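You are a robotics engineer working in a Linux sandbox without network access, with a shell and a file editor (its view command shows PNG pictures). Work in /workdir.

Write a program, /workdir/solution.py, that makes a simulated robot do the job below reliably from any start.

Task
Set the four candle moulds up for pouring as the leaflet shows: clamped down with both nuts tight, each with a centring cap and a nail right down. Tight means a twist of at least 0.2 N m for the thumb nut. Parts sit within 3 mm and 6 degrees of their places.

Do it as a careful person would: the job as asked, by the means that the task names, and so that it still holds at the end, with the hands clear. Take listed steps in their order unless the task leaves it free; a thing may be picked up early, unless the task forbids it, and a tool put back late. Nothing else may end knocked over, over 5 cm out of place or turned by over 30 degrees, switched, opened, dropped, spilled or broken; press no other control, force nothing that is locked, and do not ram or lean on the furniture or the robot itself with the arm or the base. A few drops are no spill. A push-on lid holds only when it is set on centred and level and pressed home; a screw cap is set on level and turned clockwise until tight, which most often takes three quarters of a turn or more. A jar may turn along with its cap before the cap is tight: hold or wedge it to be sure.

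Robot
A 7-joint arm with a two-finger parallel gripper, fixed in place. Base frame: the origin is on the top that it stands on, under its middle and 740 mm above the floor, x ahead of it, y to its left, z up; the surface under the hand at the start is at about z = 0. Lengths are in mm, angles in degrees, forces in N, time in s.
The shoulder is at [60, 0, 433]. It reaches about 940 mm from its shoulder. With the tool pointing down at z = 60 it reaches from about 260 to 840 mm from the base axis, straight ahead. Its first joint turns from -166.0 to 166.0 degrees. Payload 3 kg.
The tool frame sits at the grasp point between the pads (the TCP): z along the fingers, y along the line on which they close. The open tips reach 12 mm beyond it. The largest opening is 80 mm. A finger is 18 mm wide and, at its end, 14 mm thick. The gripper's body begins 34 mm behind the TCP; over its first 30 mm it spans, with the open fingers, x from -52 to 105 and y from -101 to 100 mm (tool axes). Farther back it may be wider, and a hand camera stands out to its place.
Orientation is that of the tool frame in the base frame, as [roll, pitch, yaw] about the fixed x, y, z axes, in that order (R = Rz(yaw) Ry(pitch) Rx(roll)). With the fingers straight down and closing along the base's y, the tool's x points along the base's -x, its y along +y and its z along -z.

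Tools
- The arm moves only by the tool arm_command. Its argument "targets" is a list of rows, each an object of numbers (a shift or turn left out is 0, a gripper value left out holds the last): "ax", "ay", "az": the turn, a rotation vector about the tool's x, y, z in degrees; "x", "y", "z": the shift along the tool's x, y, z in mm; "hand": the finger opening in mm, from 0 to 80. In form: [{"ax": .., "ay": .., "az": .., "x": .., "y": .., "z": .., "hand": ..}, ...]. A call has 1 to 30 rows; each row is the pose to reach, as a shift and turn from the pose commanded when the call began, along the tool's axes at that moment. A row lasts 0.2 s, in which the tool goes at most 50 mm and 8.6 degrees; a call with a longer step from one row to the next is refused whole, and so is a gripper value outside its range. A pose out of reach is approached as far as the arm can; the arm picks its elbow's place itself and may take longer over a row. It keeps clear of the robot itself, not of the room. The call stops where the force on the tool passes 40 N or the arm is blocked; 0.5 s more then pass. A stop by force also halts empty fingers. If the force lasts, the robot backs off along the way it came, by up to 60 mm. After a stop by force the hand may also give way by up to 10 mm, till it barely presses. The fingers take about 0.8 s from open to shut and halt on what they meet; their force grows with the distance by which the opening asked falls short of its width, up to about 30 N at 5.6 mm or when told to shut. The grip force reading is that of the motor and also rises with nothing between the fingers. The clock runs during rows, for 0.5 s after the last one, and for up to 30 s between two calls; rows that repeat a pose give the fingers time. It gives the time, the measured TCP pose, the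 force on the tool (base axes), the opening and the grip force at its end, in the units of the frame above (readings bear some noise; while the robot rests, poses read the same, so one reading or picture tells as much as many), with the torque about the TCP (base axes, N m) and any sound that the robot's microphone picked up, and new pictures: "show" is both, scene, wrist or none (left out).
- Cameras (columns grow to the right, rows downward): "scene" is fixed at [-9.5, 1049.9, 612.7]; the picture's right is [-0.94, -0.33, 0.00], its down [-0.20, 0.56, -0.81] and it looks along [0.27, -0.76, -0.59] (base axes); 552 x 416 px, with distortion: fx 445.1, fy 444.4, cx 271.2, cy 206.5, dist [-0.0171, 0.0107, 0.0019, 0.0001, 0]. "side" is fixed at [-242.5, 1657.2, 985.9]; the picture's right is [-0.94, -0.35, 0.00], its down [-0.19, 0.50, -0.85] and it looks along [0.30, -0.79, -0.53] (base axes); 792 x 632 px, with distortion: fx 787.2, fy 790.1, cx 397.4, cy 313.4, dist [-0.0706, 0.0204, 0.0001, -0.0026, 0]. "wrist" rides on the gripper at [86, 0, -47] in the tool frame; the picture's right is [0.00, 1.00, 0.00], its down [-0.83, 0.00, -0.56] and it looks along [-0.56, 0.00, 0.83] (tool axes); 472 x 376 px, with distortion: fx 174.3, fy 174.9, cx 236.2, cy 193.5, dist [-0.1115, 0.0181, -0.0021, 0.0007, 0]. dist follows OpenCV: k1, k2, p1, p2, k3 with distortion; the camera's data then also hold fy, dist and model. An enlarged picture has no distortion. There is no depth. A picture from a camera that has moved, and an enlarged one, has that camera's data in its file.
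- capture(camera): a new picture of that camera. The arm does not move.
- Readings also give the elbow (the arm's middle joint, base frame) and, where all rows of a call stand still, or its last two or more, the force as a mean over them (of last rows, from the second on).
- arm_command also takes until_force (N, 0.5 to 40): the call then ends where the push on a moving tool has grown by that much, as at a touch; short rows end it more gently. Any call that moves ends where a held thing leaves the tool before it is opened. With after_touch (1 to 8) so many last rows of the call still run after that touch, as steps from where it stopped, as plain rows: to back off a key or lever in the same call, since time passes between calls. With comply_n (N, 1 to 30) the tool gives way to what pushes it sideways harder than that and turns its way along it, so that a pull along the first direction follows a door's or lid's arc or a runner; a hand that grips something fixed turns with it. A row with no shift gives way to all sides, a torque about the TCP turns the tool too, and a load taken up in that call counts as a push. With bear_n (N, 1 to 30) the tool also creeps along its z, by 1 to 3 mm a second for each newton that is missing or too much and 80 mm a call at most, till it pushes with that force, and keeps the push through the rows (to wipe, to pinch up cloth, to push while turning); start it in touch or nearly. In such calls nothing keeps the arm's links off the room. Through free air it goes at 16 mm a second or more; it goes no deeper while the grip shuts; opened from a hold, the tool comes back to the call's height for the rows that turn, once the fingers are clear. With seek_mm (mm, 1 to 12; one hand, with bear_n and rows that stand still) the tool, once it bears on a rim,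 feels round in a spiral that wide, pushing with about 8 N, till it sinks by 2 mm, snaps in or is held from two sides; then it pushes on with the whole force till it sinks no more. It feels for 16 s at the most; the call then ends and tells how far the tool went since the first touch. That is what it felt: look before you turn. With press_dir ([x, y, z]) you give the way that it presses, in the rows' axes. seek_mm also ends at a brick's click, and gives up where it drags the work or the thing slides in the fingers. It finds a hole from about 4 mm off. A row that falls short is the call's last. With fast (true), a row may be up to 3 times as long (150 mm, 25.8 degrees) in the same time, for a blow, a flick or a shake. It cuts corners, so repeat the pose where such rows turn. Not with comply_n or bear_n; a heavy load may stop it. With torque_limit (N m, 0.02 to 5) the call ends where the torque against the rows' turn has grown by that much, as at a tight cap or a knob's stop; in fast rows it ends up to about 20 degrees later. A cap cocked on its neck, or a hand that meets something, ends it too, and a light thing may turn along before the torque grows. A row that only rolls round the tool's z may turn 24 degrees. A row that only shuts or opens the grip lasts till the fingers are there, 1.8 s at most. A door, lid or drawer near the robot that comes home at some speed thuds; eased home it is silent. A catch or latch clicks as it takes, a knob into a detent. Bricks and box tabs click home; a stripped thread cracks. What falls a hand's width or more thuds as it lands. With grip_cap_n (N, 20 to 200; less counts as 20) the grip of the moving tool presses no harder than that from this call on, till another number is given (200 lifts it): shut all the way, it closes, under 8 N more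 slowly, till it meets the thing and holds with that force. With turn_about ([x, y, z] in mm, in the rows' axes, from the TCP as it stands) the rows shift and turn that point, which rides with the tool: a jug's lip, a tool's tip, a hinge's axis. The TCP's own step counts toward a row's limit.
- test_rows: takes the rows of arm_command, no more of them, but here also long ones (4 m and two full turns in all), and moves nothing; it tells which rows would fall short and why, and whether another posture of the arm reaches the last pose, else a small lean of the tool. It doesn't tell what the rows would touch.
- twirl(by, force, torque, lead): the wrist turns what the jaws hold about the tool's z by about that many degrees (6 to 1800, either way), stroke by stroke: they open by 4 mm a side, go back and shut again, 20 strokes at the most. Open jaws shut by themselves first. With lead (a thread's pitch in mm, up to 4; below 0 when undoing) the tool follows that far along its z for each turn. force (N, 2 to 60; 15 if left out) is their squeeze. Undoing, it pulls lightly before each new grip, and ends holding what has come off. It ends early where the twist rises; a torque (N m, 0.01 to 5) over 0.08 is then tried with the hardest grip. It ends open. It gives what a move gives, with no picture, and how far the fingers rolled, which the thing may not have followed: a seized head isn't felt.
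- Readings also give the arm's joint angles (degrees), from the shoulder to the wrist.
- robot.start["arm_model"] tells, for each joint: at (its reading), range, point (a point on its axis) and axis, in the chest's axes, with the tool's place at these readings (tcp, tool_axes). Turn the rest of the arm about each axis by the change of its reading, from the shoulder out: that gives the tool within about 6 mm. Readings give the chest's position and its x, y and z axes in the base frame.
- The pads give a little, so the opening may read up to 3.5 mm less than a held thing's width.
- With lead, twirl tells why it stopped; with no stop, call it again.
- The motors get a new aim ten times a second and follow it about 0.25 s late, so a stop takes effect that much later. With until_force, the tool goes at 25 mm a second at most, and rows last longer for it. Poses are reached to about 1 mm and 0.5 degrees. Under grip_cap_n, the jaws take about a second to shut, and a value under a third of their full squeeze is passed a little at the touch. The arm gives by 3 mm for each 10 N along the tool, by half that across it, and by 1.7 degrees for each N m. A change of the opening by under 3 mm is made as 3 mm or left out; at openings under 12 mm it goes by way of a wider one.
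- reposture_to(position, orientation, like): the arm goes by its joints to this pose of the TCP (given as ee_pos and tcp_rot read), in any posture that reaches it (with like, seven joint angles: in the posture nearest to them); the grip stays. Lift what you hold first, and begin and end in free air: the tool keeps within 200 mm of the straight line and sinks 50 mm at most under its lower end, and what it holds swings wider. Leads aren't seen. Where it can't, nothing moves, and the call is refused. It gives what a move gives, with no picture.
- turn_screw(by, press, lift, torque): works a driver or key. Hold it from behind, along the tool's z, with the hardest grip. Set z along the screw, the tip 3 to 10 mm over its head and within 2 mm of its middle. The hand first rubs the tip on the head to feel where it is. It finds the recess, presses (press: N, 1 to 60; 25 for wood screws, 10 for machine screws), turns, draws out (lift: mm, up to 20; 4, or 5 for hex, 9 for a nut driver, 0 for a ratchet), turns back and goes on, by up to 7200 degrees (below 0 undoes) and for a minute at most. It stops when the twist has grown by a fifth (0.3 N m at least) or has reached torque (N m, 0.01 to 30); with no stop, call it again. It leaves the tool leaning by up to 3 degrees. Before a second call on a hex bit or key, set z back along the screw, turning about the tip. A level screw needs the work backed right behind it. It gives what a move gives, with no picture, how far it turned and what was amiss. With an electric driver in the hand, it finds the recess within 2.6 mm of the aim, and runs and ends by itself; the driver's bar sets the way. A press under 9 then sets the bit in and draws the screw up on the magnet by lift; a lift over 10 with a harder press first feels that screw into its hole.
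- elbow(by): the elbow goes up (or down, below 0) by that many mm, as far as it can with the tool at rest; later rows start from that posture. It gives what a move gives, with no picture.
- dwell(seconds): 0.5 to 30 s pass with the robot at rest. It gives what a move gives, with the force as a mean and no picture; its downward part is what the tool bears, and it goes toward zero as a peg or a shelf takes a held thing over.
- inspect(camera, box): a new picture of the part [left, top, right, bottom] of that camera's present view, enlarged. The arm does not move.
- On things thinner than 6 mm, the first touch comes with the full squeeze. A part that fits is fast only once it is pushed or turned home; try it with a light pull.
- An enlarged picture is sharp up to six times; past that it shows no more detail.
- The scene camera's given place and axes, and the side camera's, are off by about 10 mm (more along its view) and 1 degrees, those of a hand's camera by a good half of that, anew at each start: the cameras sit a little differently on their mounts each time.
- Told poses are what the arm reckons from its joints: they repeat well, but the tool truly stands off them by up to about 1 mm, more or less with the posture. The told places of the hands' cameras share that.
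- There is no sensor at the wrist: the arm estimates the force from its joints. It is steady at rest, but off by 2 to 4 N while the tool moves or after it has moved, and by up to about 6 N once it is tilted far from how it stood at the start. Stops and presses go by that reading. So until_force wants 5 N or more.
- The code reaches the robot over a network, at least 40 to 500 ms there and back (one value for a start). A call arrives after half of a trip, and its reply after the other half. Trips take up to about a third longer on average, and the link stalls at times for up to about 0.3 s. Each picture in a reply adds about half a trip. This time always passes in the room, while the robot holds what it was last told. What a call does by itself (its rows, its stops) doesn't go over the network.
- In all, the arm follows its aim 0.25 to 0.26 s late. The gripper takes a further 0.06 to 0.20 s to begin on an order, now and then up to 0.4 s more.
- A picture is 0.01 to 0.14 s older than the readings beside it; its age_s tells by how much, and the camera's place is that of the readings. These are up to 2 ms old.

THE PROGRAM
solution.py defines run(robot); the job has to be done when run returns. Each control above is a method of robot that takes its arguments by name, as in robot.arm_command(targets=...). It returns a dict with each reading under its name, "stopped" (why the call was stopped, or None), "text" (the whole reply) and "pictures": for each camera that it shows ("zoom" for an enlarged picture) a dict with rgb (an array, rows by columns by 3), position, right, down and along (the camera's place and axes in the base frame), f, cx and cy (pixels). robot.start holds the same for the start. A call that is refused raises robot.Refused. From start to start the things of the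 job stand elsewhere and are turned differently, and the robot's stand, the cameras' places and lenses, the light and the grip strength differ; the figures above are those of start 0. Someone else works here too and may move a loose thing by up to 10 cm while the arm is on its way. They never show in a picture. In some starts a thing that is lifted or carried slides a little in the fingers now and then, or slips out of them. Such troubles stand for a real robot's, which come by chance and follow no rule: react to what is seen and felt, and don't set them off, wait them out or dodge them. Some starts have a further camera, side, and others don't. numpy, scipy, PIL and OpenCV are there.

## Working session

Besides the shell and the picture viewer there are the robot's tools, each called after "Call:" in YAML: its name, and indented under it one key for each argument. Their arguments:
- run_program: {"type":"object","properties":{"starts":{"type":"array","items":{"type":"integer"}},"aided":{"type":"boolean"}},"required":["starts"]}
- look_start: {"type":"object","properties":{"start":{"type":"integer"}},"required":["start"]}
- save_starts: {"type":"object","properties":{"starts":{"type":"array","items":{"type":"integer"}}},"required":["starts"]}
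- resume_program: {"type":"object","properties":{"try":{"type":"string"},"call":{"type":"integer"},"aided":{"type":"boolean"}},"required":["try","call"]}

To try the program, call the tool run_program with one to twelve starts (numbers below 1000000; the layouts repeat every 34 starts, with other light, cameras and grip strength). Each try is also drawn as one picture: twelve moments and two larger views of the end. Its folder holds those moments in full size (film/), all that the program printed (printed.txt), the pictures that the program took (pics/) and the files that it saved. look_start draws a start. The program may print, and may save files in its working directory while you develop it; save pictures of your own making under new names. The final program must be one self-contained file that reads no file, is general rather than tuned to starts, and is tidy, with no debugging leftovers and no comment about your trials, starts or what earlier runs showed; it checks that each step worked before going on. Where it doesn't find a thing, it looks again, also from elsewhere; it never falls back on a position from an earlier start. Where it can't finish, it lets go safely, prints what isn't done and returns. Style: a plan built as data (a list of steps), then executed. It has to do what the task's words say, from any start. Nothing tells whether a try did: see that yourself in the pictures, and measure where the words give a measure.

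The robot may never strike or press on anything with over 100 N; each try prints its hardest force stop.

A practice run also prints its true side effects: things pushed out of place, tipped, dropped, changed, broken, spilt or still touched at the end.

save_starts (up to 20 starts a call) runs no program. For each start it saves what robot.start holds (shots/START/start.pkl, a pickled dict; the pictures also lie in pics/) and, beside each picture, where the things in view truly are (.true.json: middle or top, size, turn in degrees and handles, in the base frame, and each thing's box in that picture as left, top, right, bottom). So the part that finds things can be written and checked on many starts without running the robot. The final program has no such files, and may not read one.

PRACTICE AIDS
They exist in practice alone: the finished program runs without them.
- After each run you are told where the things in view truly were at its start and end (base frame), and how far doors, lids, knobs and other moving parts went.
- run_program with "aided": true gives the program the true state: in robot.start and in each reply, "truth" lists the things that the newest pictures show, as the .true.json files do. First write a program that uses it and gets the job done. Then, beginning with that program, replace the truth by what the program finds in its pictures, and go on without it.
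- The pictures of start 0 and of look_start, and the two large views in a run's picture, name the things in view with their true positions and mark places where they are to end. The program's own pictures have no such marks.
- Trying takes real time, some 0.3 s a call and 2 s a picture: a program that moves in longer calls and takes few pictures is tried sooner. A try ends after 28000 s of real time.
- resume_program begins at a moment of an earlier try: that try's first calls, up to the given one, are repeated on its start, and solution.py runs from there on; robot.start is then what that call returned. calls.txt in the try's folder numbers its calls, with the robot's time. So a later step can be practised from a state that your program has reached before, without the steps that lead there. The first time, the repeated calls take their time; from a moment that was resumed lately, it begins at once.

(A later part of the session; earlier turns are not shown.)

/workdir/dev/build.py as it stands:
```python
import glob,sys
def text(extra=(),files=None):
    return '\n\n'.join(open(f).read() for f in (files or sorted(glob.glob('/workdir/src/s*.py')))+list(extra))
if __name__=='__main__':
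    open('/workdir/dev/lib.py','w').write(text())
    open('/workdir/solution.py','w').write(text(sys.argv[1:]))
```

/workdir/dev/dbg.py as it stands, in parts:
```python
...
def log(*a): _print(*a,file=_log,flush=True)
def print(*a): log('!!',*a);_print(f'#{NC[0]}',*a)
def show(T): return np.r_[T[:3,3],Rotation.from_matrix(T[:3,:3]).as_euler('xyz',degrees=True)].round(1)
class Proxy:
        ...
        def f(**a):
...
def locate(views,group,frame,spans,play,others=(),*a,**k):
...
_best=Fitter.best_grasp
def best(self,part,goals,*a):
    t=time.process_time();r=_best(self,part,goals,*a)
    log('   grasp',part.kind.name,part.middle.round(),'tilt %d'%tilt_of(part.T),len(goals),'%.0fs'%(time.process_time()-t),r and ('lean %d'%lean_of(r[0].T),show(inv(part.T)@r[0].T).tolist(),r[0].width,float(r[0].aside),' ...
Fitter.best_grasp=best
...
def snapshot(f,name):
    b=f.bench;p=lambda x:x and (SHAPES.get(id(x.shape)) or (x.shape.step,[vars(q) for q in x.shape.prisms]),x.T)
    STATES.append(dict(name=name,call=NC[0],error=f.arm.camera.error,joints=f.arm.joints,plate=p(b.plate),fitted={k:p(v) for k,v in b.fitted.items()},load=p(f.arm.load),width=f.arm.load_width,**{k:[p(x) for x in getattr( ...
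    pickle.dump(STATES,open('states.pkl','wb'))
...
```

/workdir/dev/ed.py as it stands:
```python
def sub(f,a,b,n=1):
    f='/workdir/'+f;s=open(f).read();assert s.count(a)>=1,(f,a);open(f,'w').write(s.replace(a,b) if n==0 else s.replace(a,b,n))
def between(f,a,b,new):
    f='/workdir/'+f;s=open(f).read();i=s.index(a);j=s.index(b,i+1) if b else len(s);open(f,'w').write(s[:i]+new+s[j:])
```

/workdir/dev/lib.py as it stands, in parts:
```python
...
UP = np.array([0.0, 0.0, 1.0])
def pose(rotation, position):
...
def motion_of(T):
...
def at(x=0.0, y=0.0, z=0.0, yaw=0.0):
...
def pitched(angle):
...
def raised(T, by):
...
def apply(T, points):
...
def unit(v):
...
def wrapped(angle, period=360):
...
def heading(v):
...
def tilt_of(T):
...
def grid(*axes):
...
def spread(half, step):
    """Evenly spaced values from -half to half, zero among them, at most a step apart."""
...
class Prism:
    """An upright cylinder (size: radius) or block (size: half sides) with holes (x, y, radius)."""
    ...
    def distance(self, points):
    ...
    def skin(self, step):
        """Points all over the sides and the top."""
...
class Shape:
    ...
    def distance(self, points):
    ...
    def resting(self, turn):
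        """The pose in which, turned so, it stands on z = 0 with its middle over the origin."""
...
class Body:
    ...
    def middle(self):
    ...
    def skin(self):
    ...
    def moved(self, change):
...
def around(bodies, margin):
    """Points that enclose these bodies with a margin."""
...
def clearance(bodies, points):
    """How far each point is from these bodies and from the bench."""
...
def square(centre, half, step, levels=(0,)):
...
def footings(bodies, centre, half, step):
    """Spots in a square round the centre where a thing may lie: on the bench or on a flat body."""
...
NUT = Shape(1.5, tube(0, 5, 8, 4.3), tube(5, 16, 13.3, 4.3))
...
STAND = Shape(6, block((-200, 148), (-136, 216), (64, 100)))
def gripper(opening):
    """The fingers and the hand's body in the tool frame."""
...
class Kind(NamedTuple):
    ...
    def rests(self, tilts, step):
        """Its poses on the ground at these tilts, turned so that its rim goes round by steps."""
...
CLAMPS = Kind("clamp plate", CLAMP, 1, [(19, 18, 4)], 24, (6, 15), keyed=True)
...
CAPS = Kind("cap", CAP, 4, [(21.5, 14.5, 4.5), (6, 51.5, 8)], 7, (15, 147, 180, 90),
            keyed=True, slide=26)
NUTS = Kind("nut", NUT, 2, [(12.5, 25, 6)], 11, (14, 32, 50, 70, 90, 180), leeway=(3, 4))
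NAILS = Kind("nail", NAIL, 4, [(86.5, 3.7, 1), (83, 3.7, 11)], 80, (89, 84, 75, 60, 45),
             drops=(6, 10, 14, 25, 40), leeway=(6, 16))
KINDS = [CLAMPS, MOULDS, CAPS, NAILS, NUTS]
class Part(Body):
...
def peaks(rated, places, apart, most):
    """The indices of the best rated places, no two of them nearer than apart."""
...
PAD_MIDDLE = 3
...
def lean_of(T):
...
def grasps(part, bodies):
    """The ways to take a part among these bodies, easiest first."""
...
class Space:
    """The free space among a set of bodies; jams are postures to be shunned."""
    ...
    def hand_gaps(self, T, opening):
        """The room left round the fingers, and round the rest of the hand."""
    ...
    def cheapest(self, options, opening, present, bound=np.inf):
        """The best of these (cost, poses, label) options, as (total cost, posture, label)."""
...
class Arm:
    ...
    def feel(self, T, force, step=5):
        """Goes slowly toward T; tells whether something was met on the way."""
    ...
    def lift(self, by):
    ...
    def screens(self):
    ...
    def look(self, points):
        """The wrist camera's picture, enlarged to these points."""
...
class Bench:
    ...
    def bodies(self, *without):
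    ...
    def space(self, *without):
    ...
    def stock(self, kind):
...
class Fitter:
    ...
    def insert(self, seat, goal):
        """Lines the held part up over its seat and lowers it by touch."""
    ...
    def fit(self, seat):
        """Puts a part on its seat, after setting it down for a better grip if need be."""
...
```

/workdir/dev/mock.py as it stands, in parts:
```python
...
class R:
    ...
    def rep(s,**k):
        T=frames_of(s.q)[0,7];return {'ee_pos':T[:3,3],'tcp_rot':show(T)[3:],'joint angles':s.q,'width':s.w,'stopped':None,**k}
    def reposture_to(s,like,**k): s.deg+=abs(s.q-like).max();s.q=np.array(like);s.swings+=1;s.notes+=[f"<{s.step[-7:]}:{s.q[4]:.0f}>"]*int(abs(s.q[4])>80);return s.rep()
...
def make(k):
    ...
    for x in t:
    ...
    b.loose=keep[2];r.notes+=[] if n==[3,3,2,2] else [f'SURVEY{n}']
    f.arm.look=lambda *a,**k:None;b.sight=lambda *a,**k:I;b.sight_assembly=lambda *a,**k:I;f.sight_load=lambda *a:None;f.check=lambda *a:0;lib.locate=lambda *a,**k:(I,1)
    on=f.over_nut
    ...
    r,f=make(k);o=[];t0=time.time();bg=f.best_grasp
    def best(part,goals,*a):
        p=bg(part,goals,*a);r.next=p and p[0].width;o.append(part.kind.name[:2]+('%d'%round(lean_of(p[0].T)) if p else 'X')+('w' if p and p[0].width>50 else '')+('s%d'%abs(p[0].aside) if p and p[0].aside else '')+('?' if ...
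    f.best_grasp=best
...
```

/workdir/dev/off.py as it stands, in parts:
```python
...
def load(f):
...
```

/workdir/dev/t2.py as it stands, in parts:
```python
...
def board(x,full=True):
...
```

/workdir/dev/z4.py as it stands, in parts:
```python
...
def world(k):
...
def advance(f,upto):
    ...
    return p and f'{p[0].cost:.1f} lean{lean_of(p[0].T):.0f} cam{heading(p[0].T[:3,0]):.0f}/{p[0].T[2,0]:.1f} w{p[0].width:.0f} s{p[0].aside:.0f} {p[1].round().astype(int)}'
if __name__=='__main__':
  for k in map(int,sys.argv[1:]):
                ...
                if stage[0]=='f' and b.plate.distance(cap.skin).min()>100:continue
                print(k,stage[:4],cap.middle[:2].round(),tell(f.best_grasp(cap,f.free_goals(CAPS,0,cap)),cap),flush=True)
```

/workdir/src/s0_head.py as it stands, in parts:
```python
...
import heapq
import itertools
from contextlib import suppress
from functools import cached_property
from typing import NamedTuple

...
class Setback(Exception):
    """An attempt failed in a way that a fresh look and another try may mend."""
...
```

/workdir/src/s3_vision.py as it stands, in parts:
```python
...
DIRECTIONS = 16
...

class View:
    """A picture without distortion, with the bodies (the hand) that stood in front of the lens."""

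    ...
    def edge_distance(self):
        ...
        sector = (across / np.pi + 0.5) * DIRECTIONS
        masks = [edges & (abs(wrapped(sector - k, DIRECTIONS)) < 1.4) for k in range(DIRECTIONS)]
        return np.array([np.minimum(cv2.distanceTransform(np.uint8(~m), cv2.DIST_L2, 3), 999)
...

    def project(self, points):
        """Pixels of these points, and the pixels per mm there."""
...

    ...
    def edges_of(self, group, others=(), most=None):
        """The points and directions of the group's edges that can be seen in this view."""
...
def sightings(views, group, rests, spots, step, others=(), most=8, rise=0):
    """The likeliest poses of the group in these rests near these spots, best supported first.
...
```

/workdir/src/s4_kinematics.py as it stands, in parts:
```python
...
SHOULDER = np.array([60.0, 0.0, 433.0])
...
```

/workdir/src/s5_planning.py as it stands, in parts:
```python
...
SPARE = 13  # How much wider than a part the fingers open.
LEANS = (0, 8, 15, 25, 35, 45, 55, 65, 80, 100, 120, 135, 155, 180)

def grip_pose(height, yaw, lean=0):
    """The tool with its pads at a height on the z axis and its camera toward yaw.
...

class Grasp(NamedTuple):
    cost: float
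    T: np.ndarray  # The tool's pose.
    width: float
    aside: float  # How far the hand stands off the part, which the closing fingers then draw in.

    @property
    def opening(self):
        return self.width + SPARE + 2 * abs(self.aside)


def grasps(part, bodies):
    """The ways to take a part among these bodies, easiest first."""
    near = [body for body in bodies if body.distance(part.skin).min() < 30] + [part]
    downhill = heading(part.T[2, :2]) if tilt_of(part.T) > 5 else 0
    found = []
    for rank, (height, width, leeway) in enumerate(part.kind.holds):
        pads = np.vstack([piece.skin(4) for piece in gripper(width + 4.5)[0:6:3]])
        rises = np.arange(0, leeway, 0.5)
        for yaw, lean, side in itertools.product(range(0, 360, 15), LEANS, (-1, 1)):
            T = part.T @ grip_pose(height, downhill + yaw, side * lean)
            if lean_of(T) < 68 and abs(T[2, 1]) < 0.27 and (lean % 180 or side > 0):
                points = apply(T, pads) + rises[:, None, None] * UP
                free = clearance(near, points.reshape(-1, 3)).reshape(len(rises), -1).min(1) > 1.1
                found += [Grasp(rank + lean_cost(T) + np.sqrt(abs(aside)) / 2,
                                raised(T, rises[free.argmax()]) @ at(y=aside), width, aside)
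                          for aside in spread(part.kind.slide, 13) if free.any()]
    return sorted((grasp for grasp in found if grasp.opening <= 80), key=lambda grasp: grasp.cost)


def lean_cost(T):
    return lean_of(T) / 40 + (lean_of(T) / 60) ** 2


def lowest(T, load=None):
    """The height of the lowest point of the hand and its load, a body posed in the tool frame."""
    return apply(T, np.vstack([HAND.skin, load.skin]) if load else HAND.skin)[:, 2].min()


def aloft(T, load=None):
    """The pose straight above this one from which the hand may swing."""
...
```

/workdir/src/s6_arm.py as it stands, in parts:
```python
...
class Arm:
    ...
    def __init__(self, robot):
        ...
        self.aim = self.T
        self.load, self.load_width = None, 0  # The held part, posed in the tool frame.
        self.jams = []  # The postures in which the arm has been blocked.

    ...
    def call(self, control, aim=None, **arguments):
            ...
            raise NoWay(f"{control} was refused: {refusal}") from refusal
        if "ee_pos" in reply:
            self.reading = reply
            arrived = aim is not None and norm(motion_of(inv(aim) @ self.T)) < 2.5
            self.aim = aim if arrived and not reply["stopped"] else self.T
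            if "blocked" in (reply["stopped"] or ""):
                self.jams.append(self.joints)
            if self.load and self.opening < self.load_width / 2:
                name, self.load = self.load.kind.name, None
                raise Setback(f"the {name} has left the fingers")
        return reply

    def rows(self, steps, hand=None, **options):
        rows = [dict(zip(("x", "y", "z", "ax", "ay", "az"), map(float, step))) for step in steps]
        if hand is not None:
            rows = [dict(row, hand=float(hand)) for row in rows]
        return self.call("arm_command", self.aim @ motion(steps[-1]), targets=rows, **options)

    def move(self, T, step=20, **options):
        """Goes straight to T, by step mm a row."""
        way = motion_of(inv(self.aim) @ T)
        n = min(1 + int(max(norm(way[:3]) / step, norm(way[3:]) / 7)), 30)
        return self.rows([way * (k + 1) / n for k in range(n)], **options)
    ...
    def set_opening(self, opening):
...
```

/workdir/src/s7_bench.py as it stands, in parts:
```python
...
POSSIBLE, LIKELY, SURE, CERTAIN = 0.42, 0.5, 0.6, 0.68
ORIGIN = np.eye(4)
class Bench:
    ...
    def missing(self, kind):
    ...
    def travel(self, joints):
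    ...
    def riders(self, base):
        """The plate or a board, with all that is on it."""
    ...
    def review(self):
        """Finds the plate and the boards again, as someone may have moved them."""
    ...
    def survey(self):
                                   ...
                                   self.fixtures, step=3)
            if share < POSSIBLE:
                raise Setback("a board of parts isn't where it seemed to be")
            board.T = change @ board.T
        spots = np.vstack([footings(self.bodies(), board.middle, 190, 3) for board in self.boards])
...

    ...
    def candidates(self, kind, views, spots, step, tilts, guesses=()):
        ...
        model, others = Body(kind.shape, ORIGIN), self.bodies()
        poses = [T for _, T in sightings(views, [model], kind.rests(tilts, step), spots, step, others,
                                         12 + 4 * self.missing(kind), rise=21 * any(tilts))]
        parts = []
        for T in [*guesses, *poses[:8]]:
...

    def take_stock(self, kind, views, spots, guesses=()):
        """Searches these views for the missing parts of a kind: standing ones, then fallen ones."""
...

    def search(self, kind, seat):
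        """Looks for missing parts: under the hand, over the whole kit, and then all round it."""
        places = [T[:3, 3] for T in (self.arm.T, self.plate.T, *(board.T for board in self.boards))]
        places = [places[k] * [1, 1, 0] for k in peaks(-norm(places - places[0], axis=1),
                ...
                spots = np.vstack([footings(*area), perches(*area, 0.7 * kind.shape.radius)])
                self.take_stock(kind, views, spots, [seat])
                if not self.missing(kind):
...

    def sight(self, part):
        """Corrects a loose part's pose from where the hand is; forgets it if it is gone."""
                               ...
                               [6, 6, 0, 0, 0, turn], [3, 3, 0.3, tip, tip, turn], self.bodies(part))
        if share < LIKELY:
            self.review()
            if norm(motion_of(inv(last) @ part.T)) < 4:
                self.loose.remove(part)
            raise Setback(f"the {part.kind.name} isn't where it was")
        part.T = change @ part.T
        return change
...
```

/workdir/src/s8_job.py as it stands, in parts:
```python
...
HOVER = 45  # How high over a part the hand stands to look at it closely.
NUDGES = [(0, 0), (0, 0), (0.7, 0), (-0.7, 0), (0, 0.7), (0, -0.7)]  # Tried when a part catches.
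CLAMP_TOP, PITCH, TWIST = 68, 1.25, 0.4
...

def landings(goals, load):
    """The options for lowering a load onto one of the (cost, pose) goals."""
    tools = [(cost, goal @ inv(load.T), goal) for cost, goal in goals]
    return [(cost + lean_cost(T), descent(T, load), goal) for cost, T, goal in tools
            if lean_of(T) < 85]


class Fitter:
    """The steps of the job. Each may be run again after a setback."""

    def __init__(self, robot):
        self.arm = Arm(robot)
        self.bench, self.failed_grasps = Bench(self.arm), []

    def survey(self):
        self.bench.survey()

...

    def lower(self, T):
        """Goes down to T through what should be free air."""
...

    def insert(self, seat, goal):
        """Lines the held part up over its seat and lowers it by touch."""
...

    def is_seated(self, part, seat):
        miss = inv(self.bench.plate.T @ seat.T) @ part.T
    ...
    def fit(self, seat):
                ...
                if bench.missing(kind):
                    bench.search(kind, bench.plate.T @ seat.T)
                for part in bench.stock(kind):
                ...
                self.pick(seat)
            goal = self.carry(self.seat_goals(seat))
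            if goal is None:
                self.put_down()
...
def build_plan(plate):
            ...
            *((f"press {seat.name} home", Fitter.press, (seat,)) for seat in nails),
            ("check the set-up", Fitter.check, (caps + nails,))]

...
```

```bash
cd /workdir && export OMP_NUM_THREADS=1 OPENBLAS_NUM_THREADS=1 && sed -n 246,262p runs/018_start46/log.txt | cut -c1-200 | grep -v repos; cat > dev/z5.py <<'E'
from z4 import *
k=12;r,f=world(k);b=f.bench;advance(f,'fit nut 2');b.loose.remove(b.stock(NUTS)[0])
print(show(b.plate.T),show(b.boards[0].T))
for yaw in range(0,360,45):
    p=Part(NUTS,at(219,415,9,yaw)@NUT.resting(pitched(90)));b.loose.append(p)
    g=grasps(p,b.bodies(p));sp=b.space(p)
    print(yaw,len(g),[(int(lean_of(x.T)),np.round(sp.hand_gaps(x.T,x.opening)).astype(int).tolist()) for x in g[::4]][:8]);b.loose.remove(p)
E
python3 dev/z5.py; ls runs/018_start46
```

```text
!! fit nut 2: the nut has left the fingers
#257 arm_c {'to': [4, 0, -30, 0, 0, 0]} t 572.4 [213.9, 431.9, 141.7] F [0.6, -0.6, -2.4] w 0.0 20.2 [66, 22, 2, 148, -11, 3, -172]   
#258 arm_c {'to': [0, 0, 0, 0, 0, 0, 80]} t 574.3 [214.0, 432.0, 141.7] F [0.8, -0.8, -2.8] w 80.0 0.0 [66, 22, 2, 148, -11, 3, -172]   
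   cand nut #268 8 1 5s 0.34 [276 231  79] 1; 0.30 [276 288  19] 1; 0.28 [273 301  80] 1; 0.27 [205 299  84] 1; 0.22 [277 467  48] 1;
   cand nut #268 8 7 27s 0.59 [219 414  21] 90; 0.38 [204 298  88] 31; 0.35 [279 287  29] 31; 0.00 [240 345  85] 2; 0.00 [194 482  -6] 68;
   cand nut #274 3 7 3s 0.81 [219 415  21] 90; 0.19 [215 413  34] 95;
   grasp nut [219. 415.  21.] tilt 90 24 0s None
   grasp nut [219. 415.  21.] tilt 90 48 0s None
!! fit nut 2: no nut was found that the hand can take
   grasp nut [219. 415.  21.] tilt 90 24 0s None
   grasp nut [219. 415.  21.] tilt 90 48 0s None
!! fit nut 2: no nut was found that the hand can take
[242. 253.   0.   0.   0. -87.] [320.47 514.89   0.     0.     0.   -92.  ]
0 20 [(9, [3, -10]), (24, [3, -22]), (35, [2, -22]), (45, [2, -21]), (64, [2, -18])]
45 20 [(9, [3, -8]), (24, [2, -21]), (35, [1, -22]), (45, [2, -21]), (64, [2, -22])]
90 20 [(9, [3, -15]), (24, [2, -15]), (35, [1, -17]), (45, [1, -22]), (64, [-1, -14])]
135 20 [(9, [3, -12]), (24, [1, -9]), (35, [1, -5]), (45, [2, -22]), (64, [2, -5])]
180 20 [(9, [3, -12]), (24, [1, -8]), (35, [3, -11]), (45, [3, -21]), (64, [2, -7])]
225 20 [(9, [3, -8]), (24, [1, -12]), (35, [2, -15]), (45, [1, -22]), (64, [1, -22])]
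270 20 [(9, [3, -13]), (24, [2, -16]), (35, [2, -17]), (45, [1, -21]), (64, [2, -22])]
315 22 [(9, [3, -12]), (17, [1, -12]), (30, [2, -9]), (44, [3, -22]), (54, [1, -22]), (65, [2, -62])]
calls.txt
d0041_survey.jpg
d0160_sight.jpg
d0189_exam.jpg
d0195_exam.jpg
d0211_exam.jpg
d0217_exam.jpg
d0223_exam.jpg
d0274_exam.jpg
film.png
log.txt
printed.txt
solution.py
states.pkl
```

```bash
cd /workdir && cp -r src /workdir/my/src_ctx6 && python3 - <<'E'
import sys;sys.path.insert(0,'dev')
from ed import *
# vision
sub('src/s0_head.py','from contextlib import suppress\n','from contextlib import suppress\nfrom copy import copy\n')
sub('src/s3_vision.py','''class View:
''','''def distances_to(masks):
    return np.array([np.minimum(cv2.distanceTransform(np.uint8(mask == 0), cv2.DIST_L2, 3), 999)
                     for mask in masks])


class View:
''')
between('src/s3_vision.py','        masks = [edges &','    def project','''        return distances_to(edges & (abs(wrapped(sector - k, DIRECTIONS)) < 1.4)
                            for k in range(DIRECTIONS))

    def without(self, bodies):
        """This view less the edges that these bodies account for."""
        points, tangents = self.edges_of(bodies)
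        strokes = np.int32(np.rint(self.project(points[:, None] + tangents[:, None] * [[-3], [3]])[0]))
        sectors, masks = self.sectors(points, tangents), np.uint8(self.edge_distance == 0)
        for k, mask in enumerate(masks):
            cv2.polylines(mask, list(strokes[abs(wrapped(sectors - k, DIRECTIONS)) < 3]), False, 0, 4)
        view = copy(self)
        view.edge_distance = distances_to(masks)
        return view

''')
# planning
between('src/s5_planning.py','class Grasp(','def lean_cost','''class Grasp(NamedTuple):
    cost: float
    T: np.ndarray  # The tool's pose.
    width: float
    least: float  # The fingers haven't got the part if they close further than this.
    leeway: float  # How much higher the pads may sit.
    aside: float = 0  # How far the hand stands off the part, which the closing fingers draw in.

    @property
    def opening(self):
        return self.width + SPARE + 2 * abs(self.aside)


def square_holds(part):
    """Grasps with the pads square on a part, so that it stays as it is."""
    downhill = heading(part.T[2, :2]) if tilt_of(part.T) > 5 else 0
    for rank, (height, width, leeway) in enumerate(part.kind.holds):
        for yaw, lean in grid(range(0, 360, 15), np.unique(wrapped(np.r_[LEANS, -LEANS]))):
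            yield Grasp(rank, part.T @ grip_pose(height, downhill + yaw, lean), width,
                        max(width - 3, SHUT), leeway, part.kind.slide)


def rough_holds(part):
    """Grasps from any side, which let a part turn as it will; they serve to move it elsewhere."""
    for yaw, lean in grid(range(0, 360, 15), (0, 15, -15, 30, 45)):
        T = at(*part.middle) @ grip_pose(0, yaw, lean)
        x, y, _ = abs(apply(inv(T), part.skin)).T
        yield Grasp(0, T, 2 * y[x < 16].max(), SHUT, 9, 26)


def grasps(part, holds, bodies):
    """Those of the holds that leave the pads room among these bodies, easiest first."""
    near = [body for body in bodies if body.distance(part.skin).min() < 30] + [part]
    pads, found = np.vstack([piece.skin(4) for piece in gripper(4.5)[0:6:3]]), []
    for hold in holds:
        if lean_of(hold.T) < 68 and is_level(hold.T):
            rises = np.arange(0, hold.leeway, 0.5)
            points = apply(hold.T, pads + np.sign(pads) * [0, hold.width / 2, 0])
            gaps = clearance(near, (points + rises[:, None, None] * UP).reshape(-1, 3))
            found += [hold._replace(cost=hold.cost + lean_cost(hold.T) + np.sqrt(abs(aside)) / 2,
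                                    T=raised(hold.T, rise) @ at(y=aside), aside=aside)
                      for rise in rises[gaps.reshape(len(rises), -1).min(1) > 1.1][:1]
                      for aside in spread(hold.aside, 13)]
    return sorted((grasp for grasp in found if grasp.opening <= 80), key=lambda grasp: grasp.cost)


''')
sub('src/s5_planning.py','''class Grasp(''','''def is_level(T):
    """Whether the two fingers are at about the same height."""
    return abs(T[2, 1]) < 0.27


class Grasp(''')
sub('src/s5_planning.py','LEANS = (0, 8, 15, 25, 35, 45, 55, 65, 80, 100, 120, 135, 155, 180)','SHUT = 1.8  # Fingers that are closer than this hold nothing.\nLEANS = np.array([0, 8, 15, 25, 35, 45, 55, 65, 80, 90, 100, 120, 135, 155, 180])')
sub('src/s0_head.py','import itertools\n','')
# arm
sub('src/s6_arm.py','''        self.load, self.load_width = None, 0  # The held part, posed in the tool frame.
''','''        self.load = None  # The held part, posed in the tool frame.
        self.clue = self.T  # Near where a part was last lost.
''')
between('src/s6_arm.py','        if "ee_pos" in reply:','    def rows','''        if "ee_pos" in reply:
            slipped = abs(reply["width"] - self.opening) > 2 or reply["grasp_force"] < 5
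            self.reading = reply
            arrived = aim is not None and norm(motion_of(inv(aim) @ self.T)) < 2.5
            self.aim = aim if arrived and not reply["stopped"] else self.T
            if "blocked" in (reply["stopped"] or "") or "robot's body" in reply["text"]:
                self.jams.append(self.joints)
            if self.load and slipped:
                self.report_slip()
        return reply

    def report_slip(self):
        """Shuts the fingers again to learn whether a load that has slipped is still between them."""
        load, self.load, self.clue = self.load, None, self.T
        self.set_opening(0)
        if self.opening < SHUT:
            raise Setback(f"the {load.kind.name} has left the fingers")
        self.load = load
        raise Setback(f"the {load.kind.name} has slipped in the fingers")

''')
# bench
sub('src/s7_bench.py','''        poses = [T for _, T in sightings(views, [model], kind.rests(tilts, step), spots, step, others,
                                         12 + 4 * self.missing(kind), rise=21 * any(tilts))]
''','''        bare = [view.without(others) for view in views]
        poses = [T for _, T in sightings(bare, [model], kind.rests(tilts, step), spots, step, others,
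                                         12 + 4 * self.missing(kind), rise=21 * any(tilts))]
''')
sub('src/s7_bench.py','under the hand, over the whole kit','where one was lost, over the whole kit')
sub('src/s7_bench.py','for T in (self.arm.T, self.plate.T, *(board.T for board in self.boards))]','for T in (self.arm.clue, self.plate.T, *(b.T for b in self.boards))]')
sub('src/s7_bench.py','''                self.loose.remove(part)
            raise''','''                self.loose.remove(part)
                self.arm.clue = last
            raise''')
sub('src/s7_bench.py','''        if share < LIKELY:
            self.review()
            raise Setback("the cooling plate isn't where it was")''','''        if share < POSSIBLE:
            self.review()
            raise Setback("the cooling plate isn't where it was")''')
E
grep -n "load_width\|failed_grasps\|free_goals\|best_grasp" src/*.py dev/dbg.py dev/mock.py dev/resume.py dev/res.py | cut -c1-120
```

```text
src/s8_job.py:34:        self.bench, self.failed_grasps = Bench(self.arm), []
src/s8_job.py:44:    def free_goals(self, kind, tilt, without=None):
src/s8_job.py:63:            yield self.free_goals(seat.kind, 0, part)
src/s8_job.py:65:            yield self.free_goals(seat.kind, 90, part) + self.free_goals(seat.kind, -90, part)
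src/s8_job.py:67:    def best_grasp(self, part, goals, coming=()):
src/s8_job.py:72:            repeats = sum(norm(motion_of(inv(T) @ grasp.T)) < 25 for T in self.failed_grasps)
src/s8_job.py:90:                if plan := self.best_grasp(part, goals):
src/s8_job.py:99:        self.failed_grasps.append(T)
src/s8_job.py:106:        self.failed_grasps.pop()
src/s8_job.py:108:        arm.load, arm.load_width = Part(kind, inv(T) @ part.T), grasp.width
src/s8_job.py:118:                goals = self.free_goals(CAPS, 0, cap)
src/s8_job.py:119:                if not self.best_grasp(cap, goals, coming) and (plan := self.best_grasp(cap, goals)):
src/s8_job.py:127:        _, joints, goal = self.bench.space().cheapest(options, arm.load_width + SPARE, arm.joints)
src/s8_job.py:154:        arm.set_opening(arm.load_width + SPARE - 3)
src/s8_job.py:167:            goal = self.carry(self.free_goals(kind, tilt))
dev/dbg.py:56:_best=Fitter.best_grasp
dev/dbg.py:60:Fitter.best_grasp=best
dev/dbg.py:66:    STATES.append(dict(name=name,call=NC[0],error=f.arm.camera.error,joints=f.arm.joints,plate=p(b.plate),
dev/mock.py:39:    r,f=make(k);o=[];t0=time.time();bg=f.best_grasp
dev/mock.py:42:    f.best_grasp=best
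dev/res.py:11:    f.arm.load=unpack(STATE['load']);f.arm.load_width=STATE['width'];return f
```

```bash
cd /workdir && python3 - <<'E'
import sys;sys.path.insert(0,'dev')
from ed import *
J='src/s8_job.py'
sub(J,'NUDGES = [(0, 0), (0, 0), (0.7, 0), (-0.7, 0), (0, 0.7), (0, -0.7)]','NUDGES = [(0, 0), (0, 0), (0.8, 0), (-0.8, 0), (0, 0.8), (0, -0.8)]')
between(J,'def landings(','class Fitter','''def landings(goals, load):
    """The options for lowering a load onto one of the (cost, pose) goals."""
    grip = inv(load.T)
    tools = [(cost, goal @ grip, goal) for cost, goal in goals]
    return [(cost + lean_cost(T), descent(T, load), goal) for cost, T, goal in tools
            if is_level(T) and lean_of(T) < 85]


def attitudes(part):
    """The turns with which a part may be set down: upright, on its side, and as it is."""
    return ([] if part.kind is NAILS else [ORIGIN],
            [pitched(90) @ at(yaw=spin) for spin in range(0, 360, 15) if part.kind is not CLAMPS],
            [pose(part.T[:3, :3], 0)])


''')
between(J,'    def free_goals(','    def lower(','''    def free_goals(self, part, turns):
        """Poses in which a part, turned so, can be set down clear of the others."""
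        bodies = self.bench.bodies(part)
        spots = footings(bodies, self.bench.plate.middle, 360, 20)
        rim = Prism(0, 1, part.shape.radius + 8).skin(8) * [1, 1, 0]
        kit = Delaunay(around(self.bench.boards, 50)[:, :2])
        rims = [(spots[:, None] + size * rim).reshape(-1, 3) for size in (1, 1.5)]
        fits = ((kit.find_simplex(rims[0][:, :2]) >= 0) & (clearance(bodies, rims[0] - UP) < 0)
                & (clearance(bodies, rims[0] + 2 * UP) > 0) & (clearance(bodies, rims[1] + 14 * UP) > 0))
        spots = spots[fits.reshape(len(spots), -1).all(1) & (spots[:, 2] < 15)]
        cloud = self.bench.space(part).cloud
        room = cKDTree(cloud[(cloud[:, 2] > 35) & (cloud[:, 2] < 120), :2]).query(spots[:, :2])[0]
        ease = np.minimum(room, 110) - abs(norm((spots - SHOULDER)[:, :2], axis=1) - 400) / 4
        rests = [part.shape.resting(turn) for turn in turns]
        places = [at(*spots[k], yaw) for k in peaks(ease, spots, 70, 4) for yaw in range(0, 360, 30)]
        return [(1 - T[:2, 2] @ unit(T[:2, 3] - SHOULDER[:2]), T)
                for T in (place @ rest for place in places for rest in rests)]

    def prospects(self, seat, part):
        """Holds and goals for a part: its seat, else places to set it down and take it anew."""
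        upright, sideways, as_it_is = attitudes(part)
        yield square_holds, self.seat_goals(seat)
        yield square_holds, self.free_goals(part, upright)
        if tilt_of(part.T) > 100:
            yield square_holds, self.free_goals(part, sideways)
        yield rough_holds, self.free_goals(part, as_it_is)

    def best_grasp(self, part, holds, goals, coming=(), bound=np.inf):
        """The best grasp that can bring a part to one of the goals, and the posture to begin it in."""
        bodies, best = [*self.bench.bodies(part), *coming], None
        space = Space(bodies + self.bench.fences, self.arm.jams)
        for grasp in grasps(part, holds(part), bodies) if goals else ():
            repeats = sum(norm(motion_of(inv(T) @ grasp.T)) < 25 for T in self.failed_grasps)
            option = grasp.cost + 2 * repeats, descent(grasp.T), None
            cost, first, _ = space.cheapest([option], grasp.opening, self.arm.joints, bound)
            if first is not None:
                options = landings(goals, part.moved(at(y=grasp.aside) @ inv(grasp.T)))
                cost, last, _ = space.cheapest([(cost + c, *rest) for c, *rest in options],
                                               grasp.width + SPARE, first, bound)
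                if last is not None:
                    bound, best = cost - 0.05, (grasp._replace(cost=cost), first)
        return best

    def pick(self, seat):
        """Takes up a part for this seat."""
        bench, kind = self.bench, seat.kind
        in_the_way = bench.riders(bench.plate)
        for part in sorted(bench.stock(kind), key=lambda part: (
                part not in in_the_way, tilt_of(part.T) > 5, -norm(part.middle - SHOULDER))):
            for holds, goals in self.prospects(seat, part):
                if plan := self.best_grasp(part, holds, goals):
                    return self.take(part, *plan)
        raise Setback(f"no {kind.name} was found that the hand can take")

    def take(self, part, grasp, joints):
        arm, bench, kind = self.arm, self.bench, part.kind
        self.failed_grasps.append(grasp.T)
        bench.travel(joints)
        arm.set_opening(grasp.opening)
        T = bench.sight(part) @ grasp.T
        self.lower(T)
        arm.set_opening(0)
        part.T = T @ at(y=grasp.aside) @ inv(T) @ part.T
        if not grasp.least < arm.opening < grasp.width + 3:
            arm.set_opening(grasp.opening)
            raise Setback(f"the fingers didn't close on the {kind.name}")
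        self.failed_grasps.pop()
        bench.loose.remove(part)
        arm.load = Part(kind, inv(T) @ part.T)
        arm.rise()

    def make_room(self, seats):
        """Moves aside the caps that would be hard to get at once these seats are filled."""
        coming = [Part(seat.kind, self.bench.plate.T @ seat.T) for seat in seats]
        if self.arm.load:
            self.put_down()
        if self.bench.missing(CAPS):
            self.bench.search(CAPS)
        for cap in self.bench.stock(CAPS):
            if min(body.distance(cap.skin).min() for body in coming) < 100:
                task = cap, square_holds, self.free_goals(cap, [ORIGIN])
                later = self.best_grasp(*task, coming)
                if now := self.best_grasp(*task, (), later[0].cost - 2.5 if later else np.inf):
                    self.take(cap, *now)
                    self.put_down()

    def carry(self, goals):
        """Brings the held part over the easiest of these goals and gives that one, if there is any."""
        arm = self.arm
        options = landings(goals, arm.load)
        _, joints, goal = self.bench.space().cheapest(options, round(arm.opening) + SPARE, arm.joints)
        if goal is not None:
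            self.bench.travel(joints)
        return goal

    def sight_load(self, view=None):
        """Measures how the part sits in the fingers; tells whether it is seen there."""
        arm, part = self.arm, self.arm.load.moved(self.arm.T)
        view = view or arm.look(around([part], 25))
        view.screens = view.screens[:1]
        axis, closing = part.T[:3, 2], arm.T[:3, 1]
        across = unit(np.cross(closing, axis) + 1e-9 * part.T[:3, 0])
        pads = pose(np.c_[across, np.cross(axis, across), axis], apply(arm.T, PAD_MIDDLE * UP))
        turn, found = 1.5 * arm.load.kind.keyed, []
        for spans, step in (([3, 0, 3, 0, 2, 0], 1.5),
                            ([12, 0, 32, 0, 50, turn], max(2, part.shape.radius / 20))):
            found.append(locate([view], [part], pads, spans, [2, 1, 2, 1, 2, turn], (), step))
            if found[0][1] > SURE:
                break
        change, share = found[-1 if found[-1][1] > found[0][1] + 0.05 else 0]
        if share > POSSIBLE:
            arm.load.T = inv(arm.T) @ change @ part.T
        view.screens = arm.screens()
        return share > POSSIBLE

    def let_go(self, place):
        """Opens the fingers, and looks how the part has come to rest at this place."""
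        arm, bench = self.arm, self.bench
        part, arm.load, arm.clue = Part(arm.load.kind, place), None, place
        arm.set_opening(arm.opening + SPARE - 3)
        arm.lift(HOVER)
        change, share = locate([arm.look(around([part], 12))], [part], at(*part.middle),
                               [3, 3, 6, 0, 0, 0], [2, 2, 3, 2, 2, 3], bench.bodies())
        if share < SURE:
            raise Setback(f"the {part.kind.name} isn't seen where it was let go")
        part.T = change @ part.T
        bench.loose.append(part)

    def put_down(self):
        """Sets the held part on a free spot by touch; it is turned only if it is seen in the hand."""
        arm, seen = self.arm, self.sight_load()
        part = Part(arm.load.kind, arm.T @ arm.load.T)
        for turns in attitudes(part)[0 if seen else -1:]:
            goal = self.carry(self.free_goals(part, turns))
            if goal is not None:
                if not arm.feel(raised(goal @ inv(arm.load.T), 12), 9):
                    arm.feel(raised(arm.aim, -24), 6, step=2)
                self.let_go(goal)
                return
        raise Setback(f"there is no place to put the {part.kind.name} down")

''')
between(J,'    def insert(','    def is_seated','''    def line_up(self, place, depth):
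        """Brings the held part by sight close over a place on the plate; gives it as it is seen."""
        arm = self.arm
        for _ in range(3):
            goal, held = self.bench.plate.T @ place, arm.load.T
            mouth = square(goal[:2, 3], 25, 25, [goal[2, 3] + depth - 10])
            view = arm.look(np.vstack([around([arm.load.moved(arm.T)], 12), mouth]))
            if not self.sight_load(view) or tilt_of(inv(held) @ arm.load.T) > 10:
                raise Setback(f"the {arm.load.kind.name} has shifted in the fingers")
            goal = self.bench.sight_assembly(view, goal) @ goal
            above = raised(goal @ inv(arm.load.T), depth + 18)
            if norm(motion_of(inv(arm.T) @ above)) < 4:
                break
            self.lower(above)
        return goal

    def insert(self, seat, goal):
        """Lowers the held part into its seat by touch; gives the place where it went in."""
        arm, kind, place = self.arm, seat.kind, inv(self.bench.plate.T) @ goal
        depth = seat.T[2, 3] + kind.entry - goal[2, 3]
        for nudge in NUDGES:
            goal = self.line_up(place, depth)
            tool = at(*nudge) @ goal @ inv(arm.load.T)
            self.lower(raised(tool, depth + 5))
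            bottom = raised(tool, 0 if kind is NAILS else -3)
            arm.feel(bottom, 7, step=2)
            for _ in range(3):
                if 1.5 < arm.T[2, 3] - tool[2, 3] < depth - 2:
                    arm.feel(bottom, 15, step=2)
            short = arm.T[2, 3] - tool[2, 3]
            if short < 2.5:
                return goal
            arm.lift(depth + 18 - short)
        raise Setback(f"the {kind.name} stopped {short:.0f} mm above its seat")

''')
sub(J,'''            goal = self.carry(self.seat_goals(seat))
''','''            goal = self.carry(self.seat_goals(seat)) if self.sight_load() else None
''')
sub(J,'bench.search(kind, bench.plate.T @ seat.T)','bench.search(kind, [bench.plate.T @ seat.T])')
sub('src/s7_bench.py','def search(self, kind, seat):','def search(self, kind, guesses=()):')
sub('src/s7_bench.py','self.take_stock(kind, views, spots, [seat])','self.take_stock(kind, views, spots, guesses)')
sub(J,'(caps + nails,))]','(caps,))]')
sub(J,'tries=8','tries=12')
sub('dev/dbg.py','def best(self,part,goals,*a):\n    t=time.process_time();r=_best(self,part,goals,*a)','def best(self,part,holds,goals,*a):\n    t=time.process_time();r=_best(self,part,holds,goals,*a)')
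sub('dev/dbg.py',"log('   grasp',","log('   grasp',holds.__name__[:5],")
sub('dev/dbg.py',',width=f.arm.load_width','')
sub('dev/res.py',";f.arm.load_width=STATE['width']",'')
sub('dev/mock.py',"'stopped':None,","'stopped':None,'text':'','grasp_force':20,")
sub('dev/mock.py',"f.sight_load=lambda *a:None","f.sight_load=lambda *a:True")
sub('dev/mock.py',"def best(part,goals,*a):\n        p=bg(part,goals,*a)","def best(part,holds,goals,*a):\n        p=bg(part,holds,goals,*a)")
sub('dev/z4.py','f.best_grasp(cap,f.free_goals(CAPS,0,cap))','f.best_grasp(cap,square_holds,f.free_goals(cap,[I]))')
E
grep -n "part.T = T @ at(y=grasp.aside)" -B3 -A3 src/s8_job.py | head -20; grep -n "at(y=" src/*.py
```

```text
111-        T = bench.sight(part) @ grasp.T
112-        self.lower(T)
113-        arm.set_opening(0)
114:        part.T = T @ at(y=grasp.aside) @ inv(T) @ part.T
115-        if not grasp.least < arm.opening < grasp.width + 3:
116-            arm.set_opening(grasp.opening)
117-            raise Setback(f"the fingers didn't close on the {kind.name}")
src/s5_planning.py:69:                                    T=raised(hold.T, rise) @ at(y=aside), aside=aside)
src/s7_bench.py:129:        self.fences = [Body(slope, rack @ at(y=back + 25) @ lean), Body(Shape(10, *beyond), rack)]
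src/s8_job.py:88:                options = landings(goals, part.moved(at(y=grasp.aside) @ inv(grasp.T)))
src/s8_job.py:114:        part.T = T @ at(y=grasp.aside) @ inv(T) @ part.T
```

```bash
cd /workdir && export OMP_NUM_THREADS=1 OPENBLAS_NUM_THREADS=1 && python3 dev/build.py dev/dbg.py && cat > dev/z6.py <<'E'
from z4 import *
CASES=[('mould',90),('nut',90),('nail',89),('cap',147),('nut',180),('nail',89),('mould',90),('cap',90),('nut',44)]
def case(seed):
    g=np.random.default_rng(seed);k=int(g.integers(34));name,tilt=CASES[seed%len(CASES)]
    r,f=world(k);b=f.bench;kind=[x for x in KINDS if x.name==name][0];n=int(g.integers(kind.number))+1
    r.q=np.array([26.8,-0.5,1.1,133.1,0,47.4,27.8]);f.arm.reading=r.rep();f.arm.aim=f.arm.T
    seat,=advance(f,f'fit {name} {n}');p=max(b.stock(kind),key=lambda p:norm(p.middle-SHOULDER));b.loose.remove(p)
    c=p.middle if g.random()<.75 else b.plate.middle
    while True:
        s=footings(b.bodies(),c+g.normal(0,35,3),0,1)
        if len(s):
            q=Part(kind,at(*s[0],g.random()*360)@kind.shape.resting(pitched(tilt)))
            if clearance(b.bodies(),q.skin).min()>-.3 and STAND.distance(q.middle[None]*[1,1,0]+80*UP)>35:break
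    rest=b.stock(kind);b.loose.append(q)
    if q not in b.riders(b.plate):
        b.loose.remove(q);seat,=advance(f,f'fit {name} {kind.number}');b.loose=[x for x in b.loose if x.kind is not kind]+[q]
    else:
        b.loose=[x for x in b.loose if x not in rest];b.fixtures+=rest
    b.missing=lambda k:0
    f.arm.look=lambda *a,**k:None;b.sight=lambda *a,**k:I;b.sight_assembly=lambda *a,**k:I;f.sight_load=lambda *a:not r.rough;lib.locate=lambda *a,**k:(I,1)
    o=[];bg=f.best_grasp
    def best(part,holds,goals,*a):
        t=time.time();p=bg(part,holds,goals,*a);r.next=p and p[0].width;r.rough=holds is rough_holds
        o.append(f"{holds.__name__[0]}{len(goals)}:"+(f'l{lean_of(p[0].T):.0f}w{p[0].width:.0f}s{p[0].aside:.0f}c{p[0].cost:.1f}' if p else 'X')+f'/{time.time()-t:.0f}s');return p
    f.best_grasp=best;t0=time.time();at0=q.middle.round().astype(int)
    try:f.fit(seat);res='ok'
    except Setback as e:res='FAIL '+str(e)
    print(seed,'L',k,name,tilt,at0,*o,res,'%.0fs'%(time.time()-t0),flush=True)
if __name__=='__main__':
  for s in eval(sys.argv[1]):
    try:case(s)
    except Exception:print(s,traceback.format_exc()[-600:],flush=True)
E
(timeout 500 python3 dev/z6.py "range(0,9)" > /tmp/a.txt 2>&1 &) ; timeout 500 python3 dev/z6.py "range(9,18)" > /tmp/b.txt 2>&1; sleep 5; cat /tmp/a.txt /tmp/b.txt
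```

```text
0 L 28 mould 90 [ 314 -152   35] s24:l38w52s0c7.5/1s ok 2s
1 L 16 nut 90 [187 257  81] s24:X/0s s48:X/0s r48:l0w17s0c1.6/3s s24:X/0s s48:X/0s r48:l0w22s0c0.1/1s s24:X/0s s48:X/0s r48:l0w22s0c0.1/1s s24:X/0s s48:X/0s r48:l0w22s0c0.1/1s s24:X/0s s48:X/0s r48:l0w22s0c0.1/1s FAIL the nut won't sit in its place 15s
2 L 28 nail 89 [564 105  12] s120:X/0s s0:X/0s r48:l0w7s0c2.8/1s s120:l24w4s0c7.7/1s ok 7s
3 L 27 cap 147 [ 330 -102   23] s2:X/0s s48:X/0s s1152:l15w52s0c10.1/2s s2:X/2s s48:X/3s r48:l0w53s0c1.3/6s s2:X/2s s48:X/2s r48:l0w56s0c1.1/5s s2:X/2s s48:X/2s r48:l0w53s0c1.1/5s s2:X/2s s48:X/3s r48:l0w53s0c1.1/5s FAIL the cap won't sit in its place 53s
4 L 24 nut 180 [212 453  17] s24:X/0s s48:X/0s s1152:X/0s r48:l15w26s13c6.0/2s s24:X/0s s48:X/0s s1152:X/0s r48:l15w27s0c3.2/9s s24:X/0s s48:X/0s s1152:X/0s r48:l15w27s0c2.6/7s s24:X/0s s48:X/0s s1152:X/0s r48:l15w27s0c2.6/7s s24:X/0s s48:X/0s s1152:X/0s r48:l15w27s0c2.6/7s FAIL the nut won't sit in its place 43s
5 L 22 nail 89 [236 220  71] s120:X/0s s0:X/0s r48:X/0s FAIL no nail was found that the hand can take 2s
6 L 15 mould 90 [307  87  35] s24:l55w52s0c7.3/2s ok 3s
9 L 14 mould 90 [  24 -241   35] s24:l45w52s0c6.3/1s ok 2s
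10 L 26 nut 90 [543 245  22] s24:X/0s s48:X/0s r48:l0w30s0c2.3/1s s24:l35w25s0c7.6/1s ok 4s
11 L 4 nail 89 [292 676  12] s120:X/0s s0:X/0s r48:l0w21s0c2.8/1s s120:l24w4s0c7.6/1s ok 7s
12 L 20 cap 147 [417  27  82] s2:X/0s s48:X/0s s1152:l29w52s0c5.9/4s s2:X/2s s48:X/3s r48:l0w56s0c0.5/4s s2:X/1s s48:X/2s r48:l0w56s0c0.3/2s s2:X/1s s48:X/2s r48:l0w56s0c0.3/2s s2:X/1s s48:X/2s r48:l0w56s0c0.3/2s FAIL the cap won't sit in its place 39s
13 L 30 nut 180 [324 357  76] s24:X/0s s48:X/0s s1152:X/0s r48:l0w26s0c3.2/2s s24:X/0s s48:X/0s s1152:X/0s r48:l15w27s0c2.8/7s s24:X/0s s48:X/0s s1152:X/0s r48:l15w27s0c2.8/7s s24:X/0s s48:X/0s s1152:X/0s r48:l15w27s0c2.8/7s s24:X/0s s48:X/0s s1152:X/0s r48:l15w27s0c2.8/7s FAIL the nut won't sit in its place 40s
14 L 5 nail 89 [683 163  12] s120:l24w4s0c7.7/3s ok 4s
15 L 31 mould 90 [325 216  47] s24:X/1s s36:X/1s r36:l0w59s0c2.1/1s s24:X/1s s36:X/1s r36:l0w59s0c0.1/0s s24:X/1s s36:X/1s r36:l0w59s0c0.0/0s s24:X/1s s36:X/1s r36:l0w59s0c0.0/0s s24:X/1s s36:X/1s r36:l0w59s0c0.0/0s FAIL the mould won't sit in its place 21s
16 L 18 cap 90 [237  63  35] s2:X/0s s48:X/0s r48:l45w32s0c4.2/2s s2:X/2s s48:X/2s r48:l0w57s0c1.3/4s s2:X/1s s48:X/1s r48:l0w57s0c0.1/1s s2:X/1s s48:X/1s r48:l0w57s0c0.1/1s s2:X/1s s48:X/1s r48:l0w57s0c0.1/1s FAIL the cap won't sit in its place 28s
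17 L 25 nut 44 [189 341  11] s24:X/0s s48:X/0s r48:X/1s FAIL no nut was found that the hand can take 1s
```

```bash
cd /workdir && python3 - <<'E'
import cv2,numpy as np
ims=[]
for k in (2,3,5,10,14,17,22,25,26,28,30,33):
    im=cv2.imread(f'shots/{k}/pics/000_scene.png');im=cv2.resize(im,(440,330));cv2.putText(im,str(k),(5,25),0,.9,(0,255,255),2);ims.append(im)
cv2.imwrite('my/a.png',np.vstack([np.hstack(ims[i:i+4]) for i in (0,4,8)]))
E
```

```text
(no output)
```

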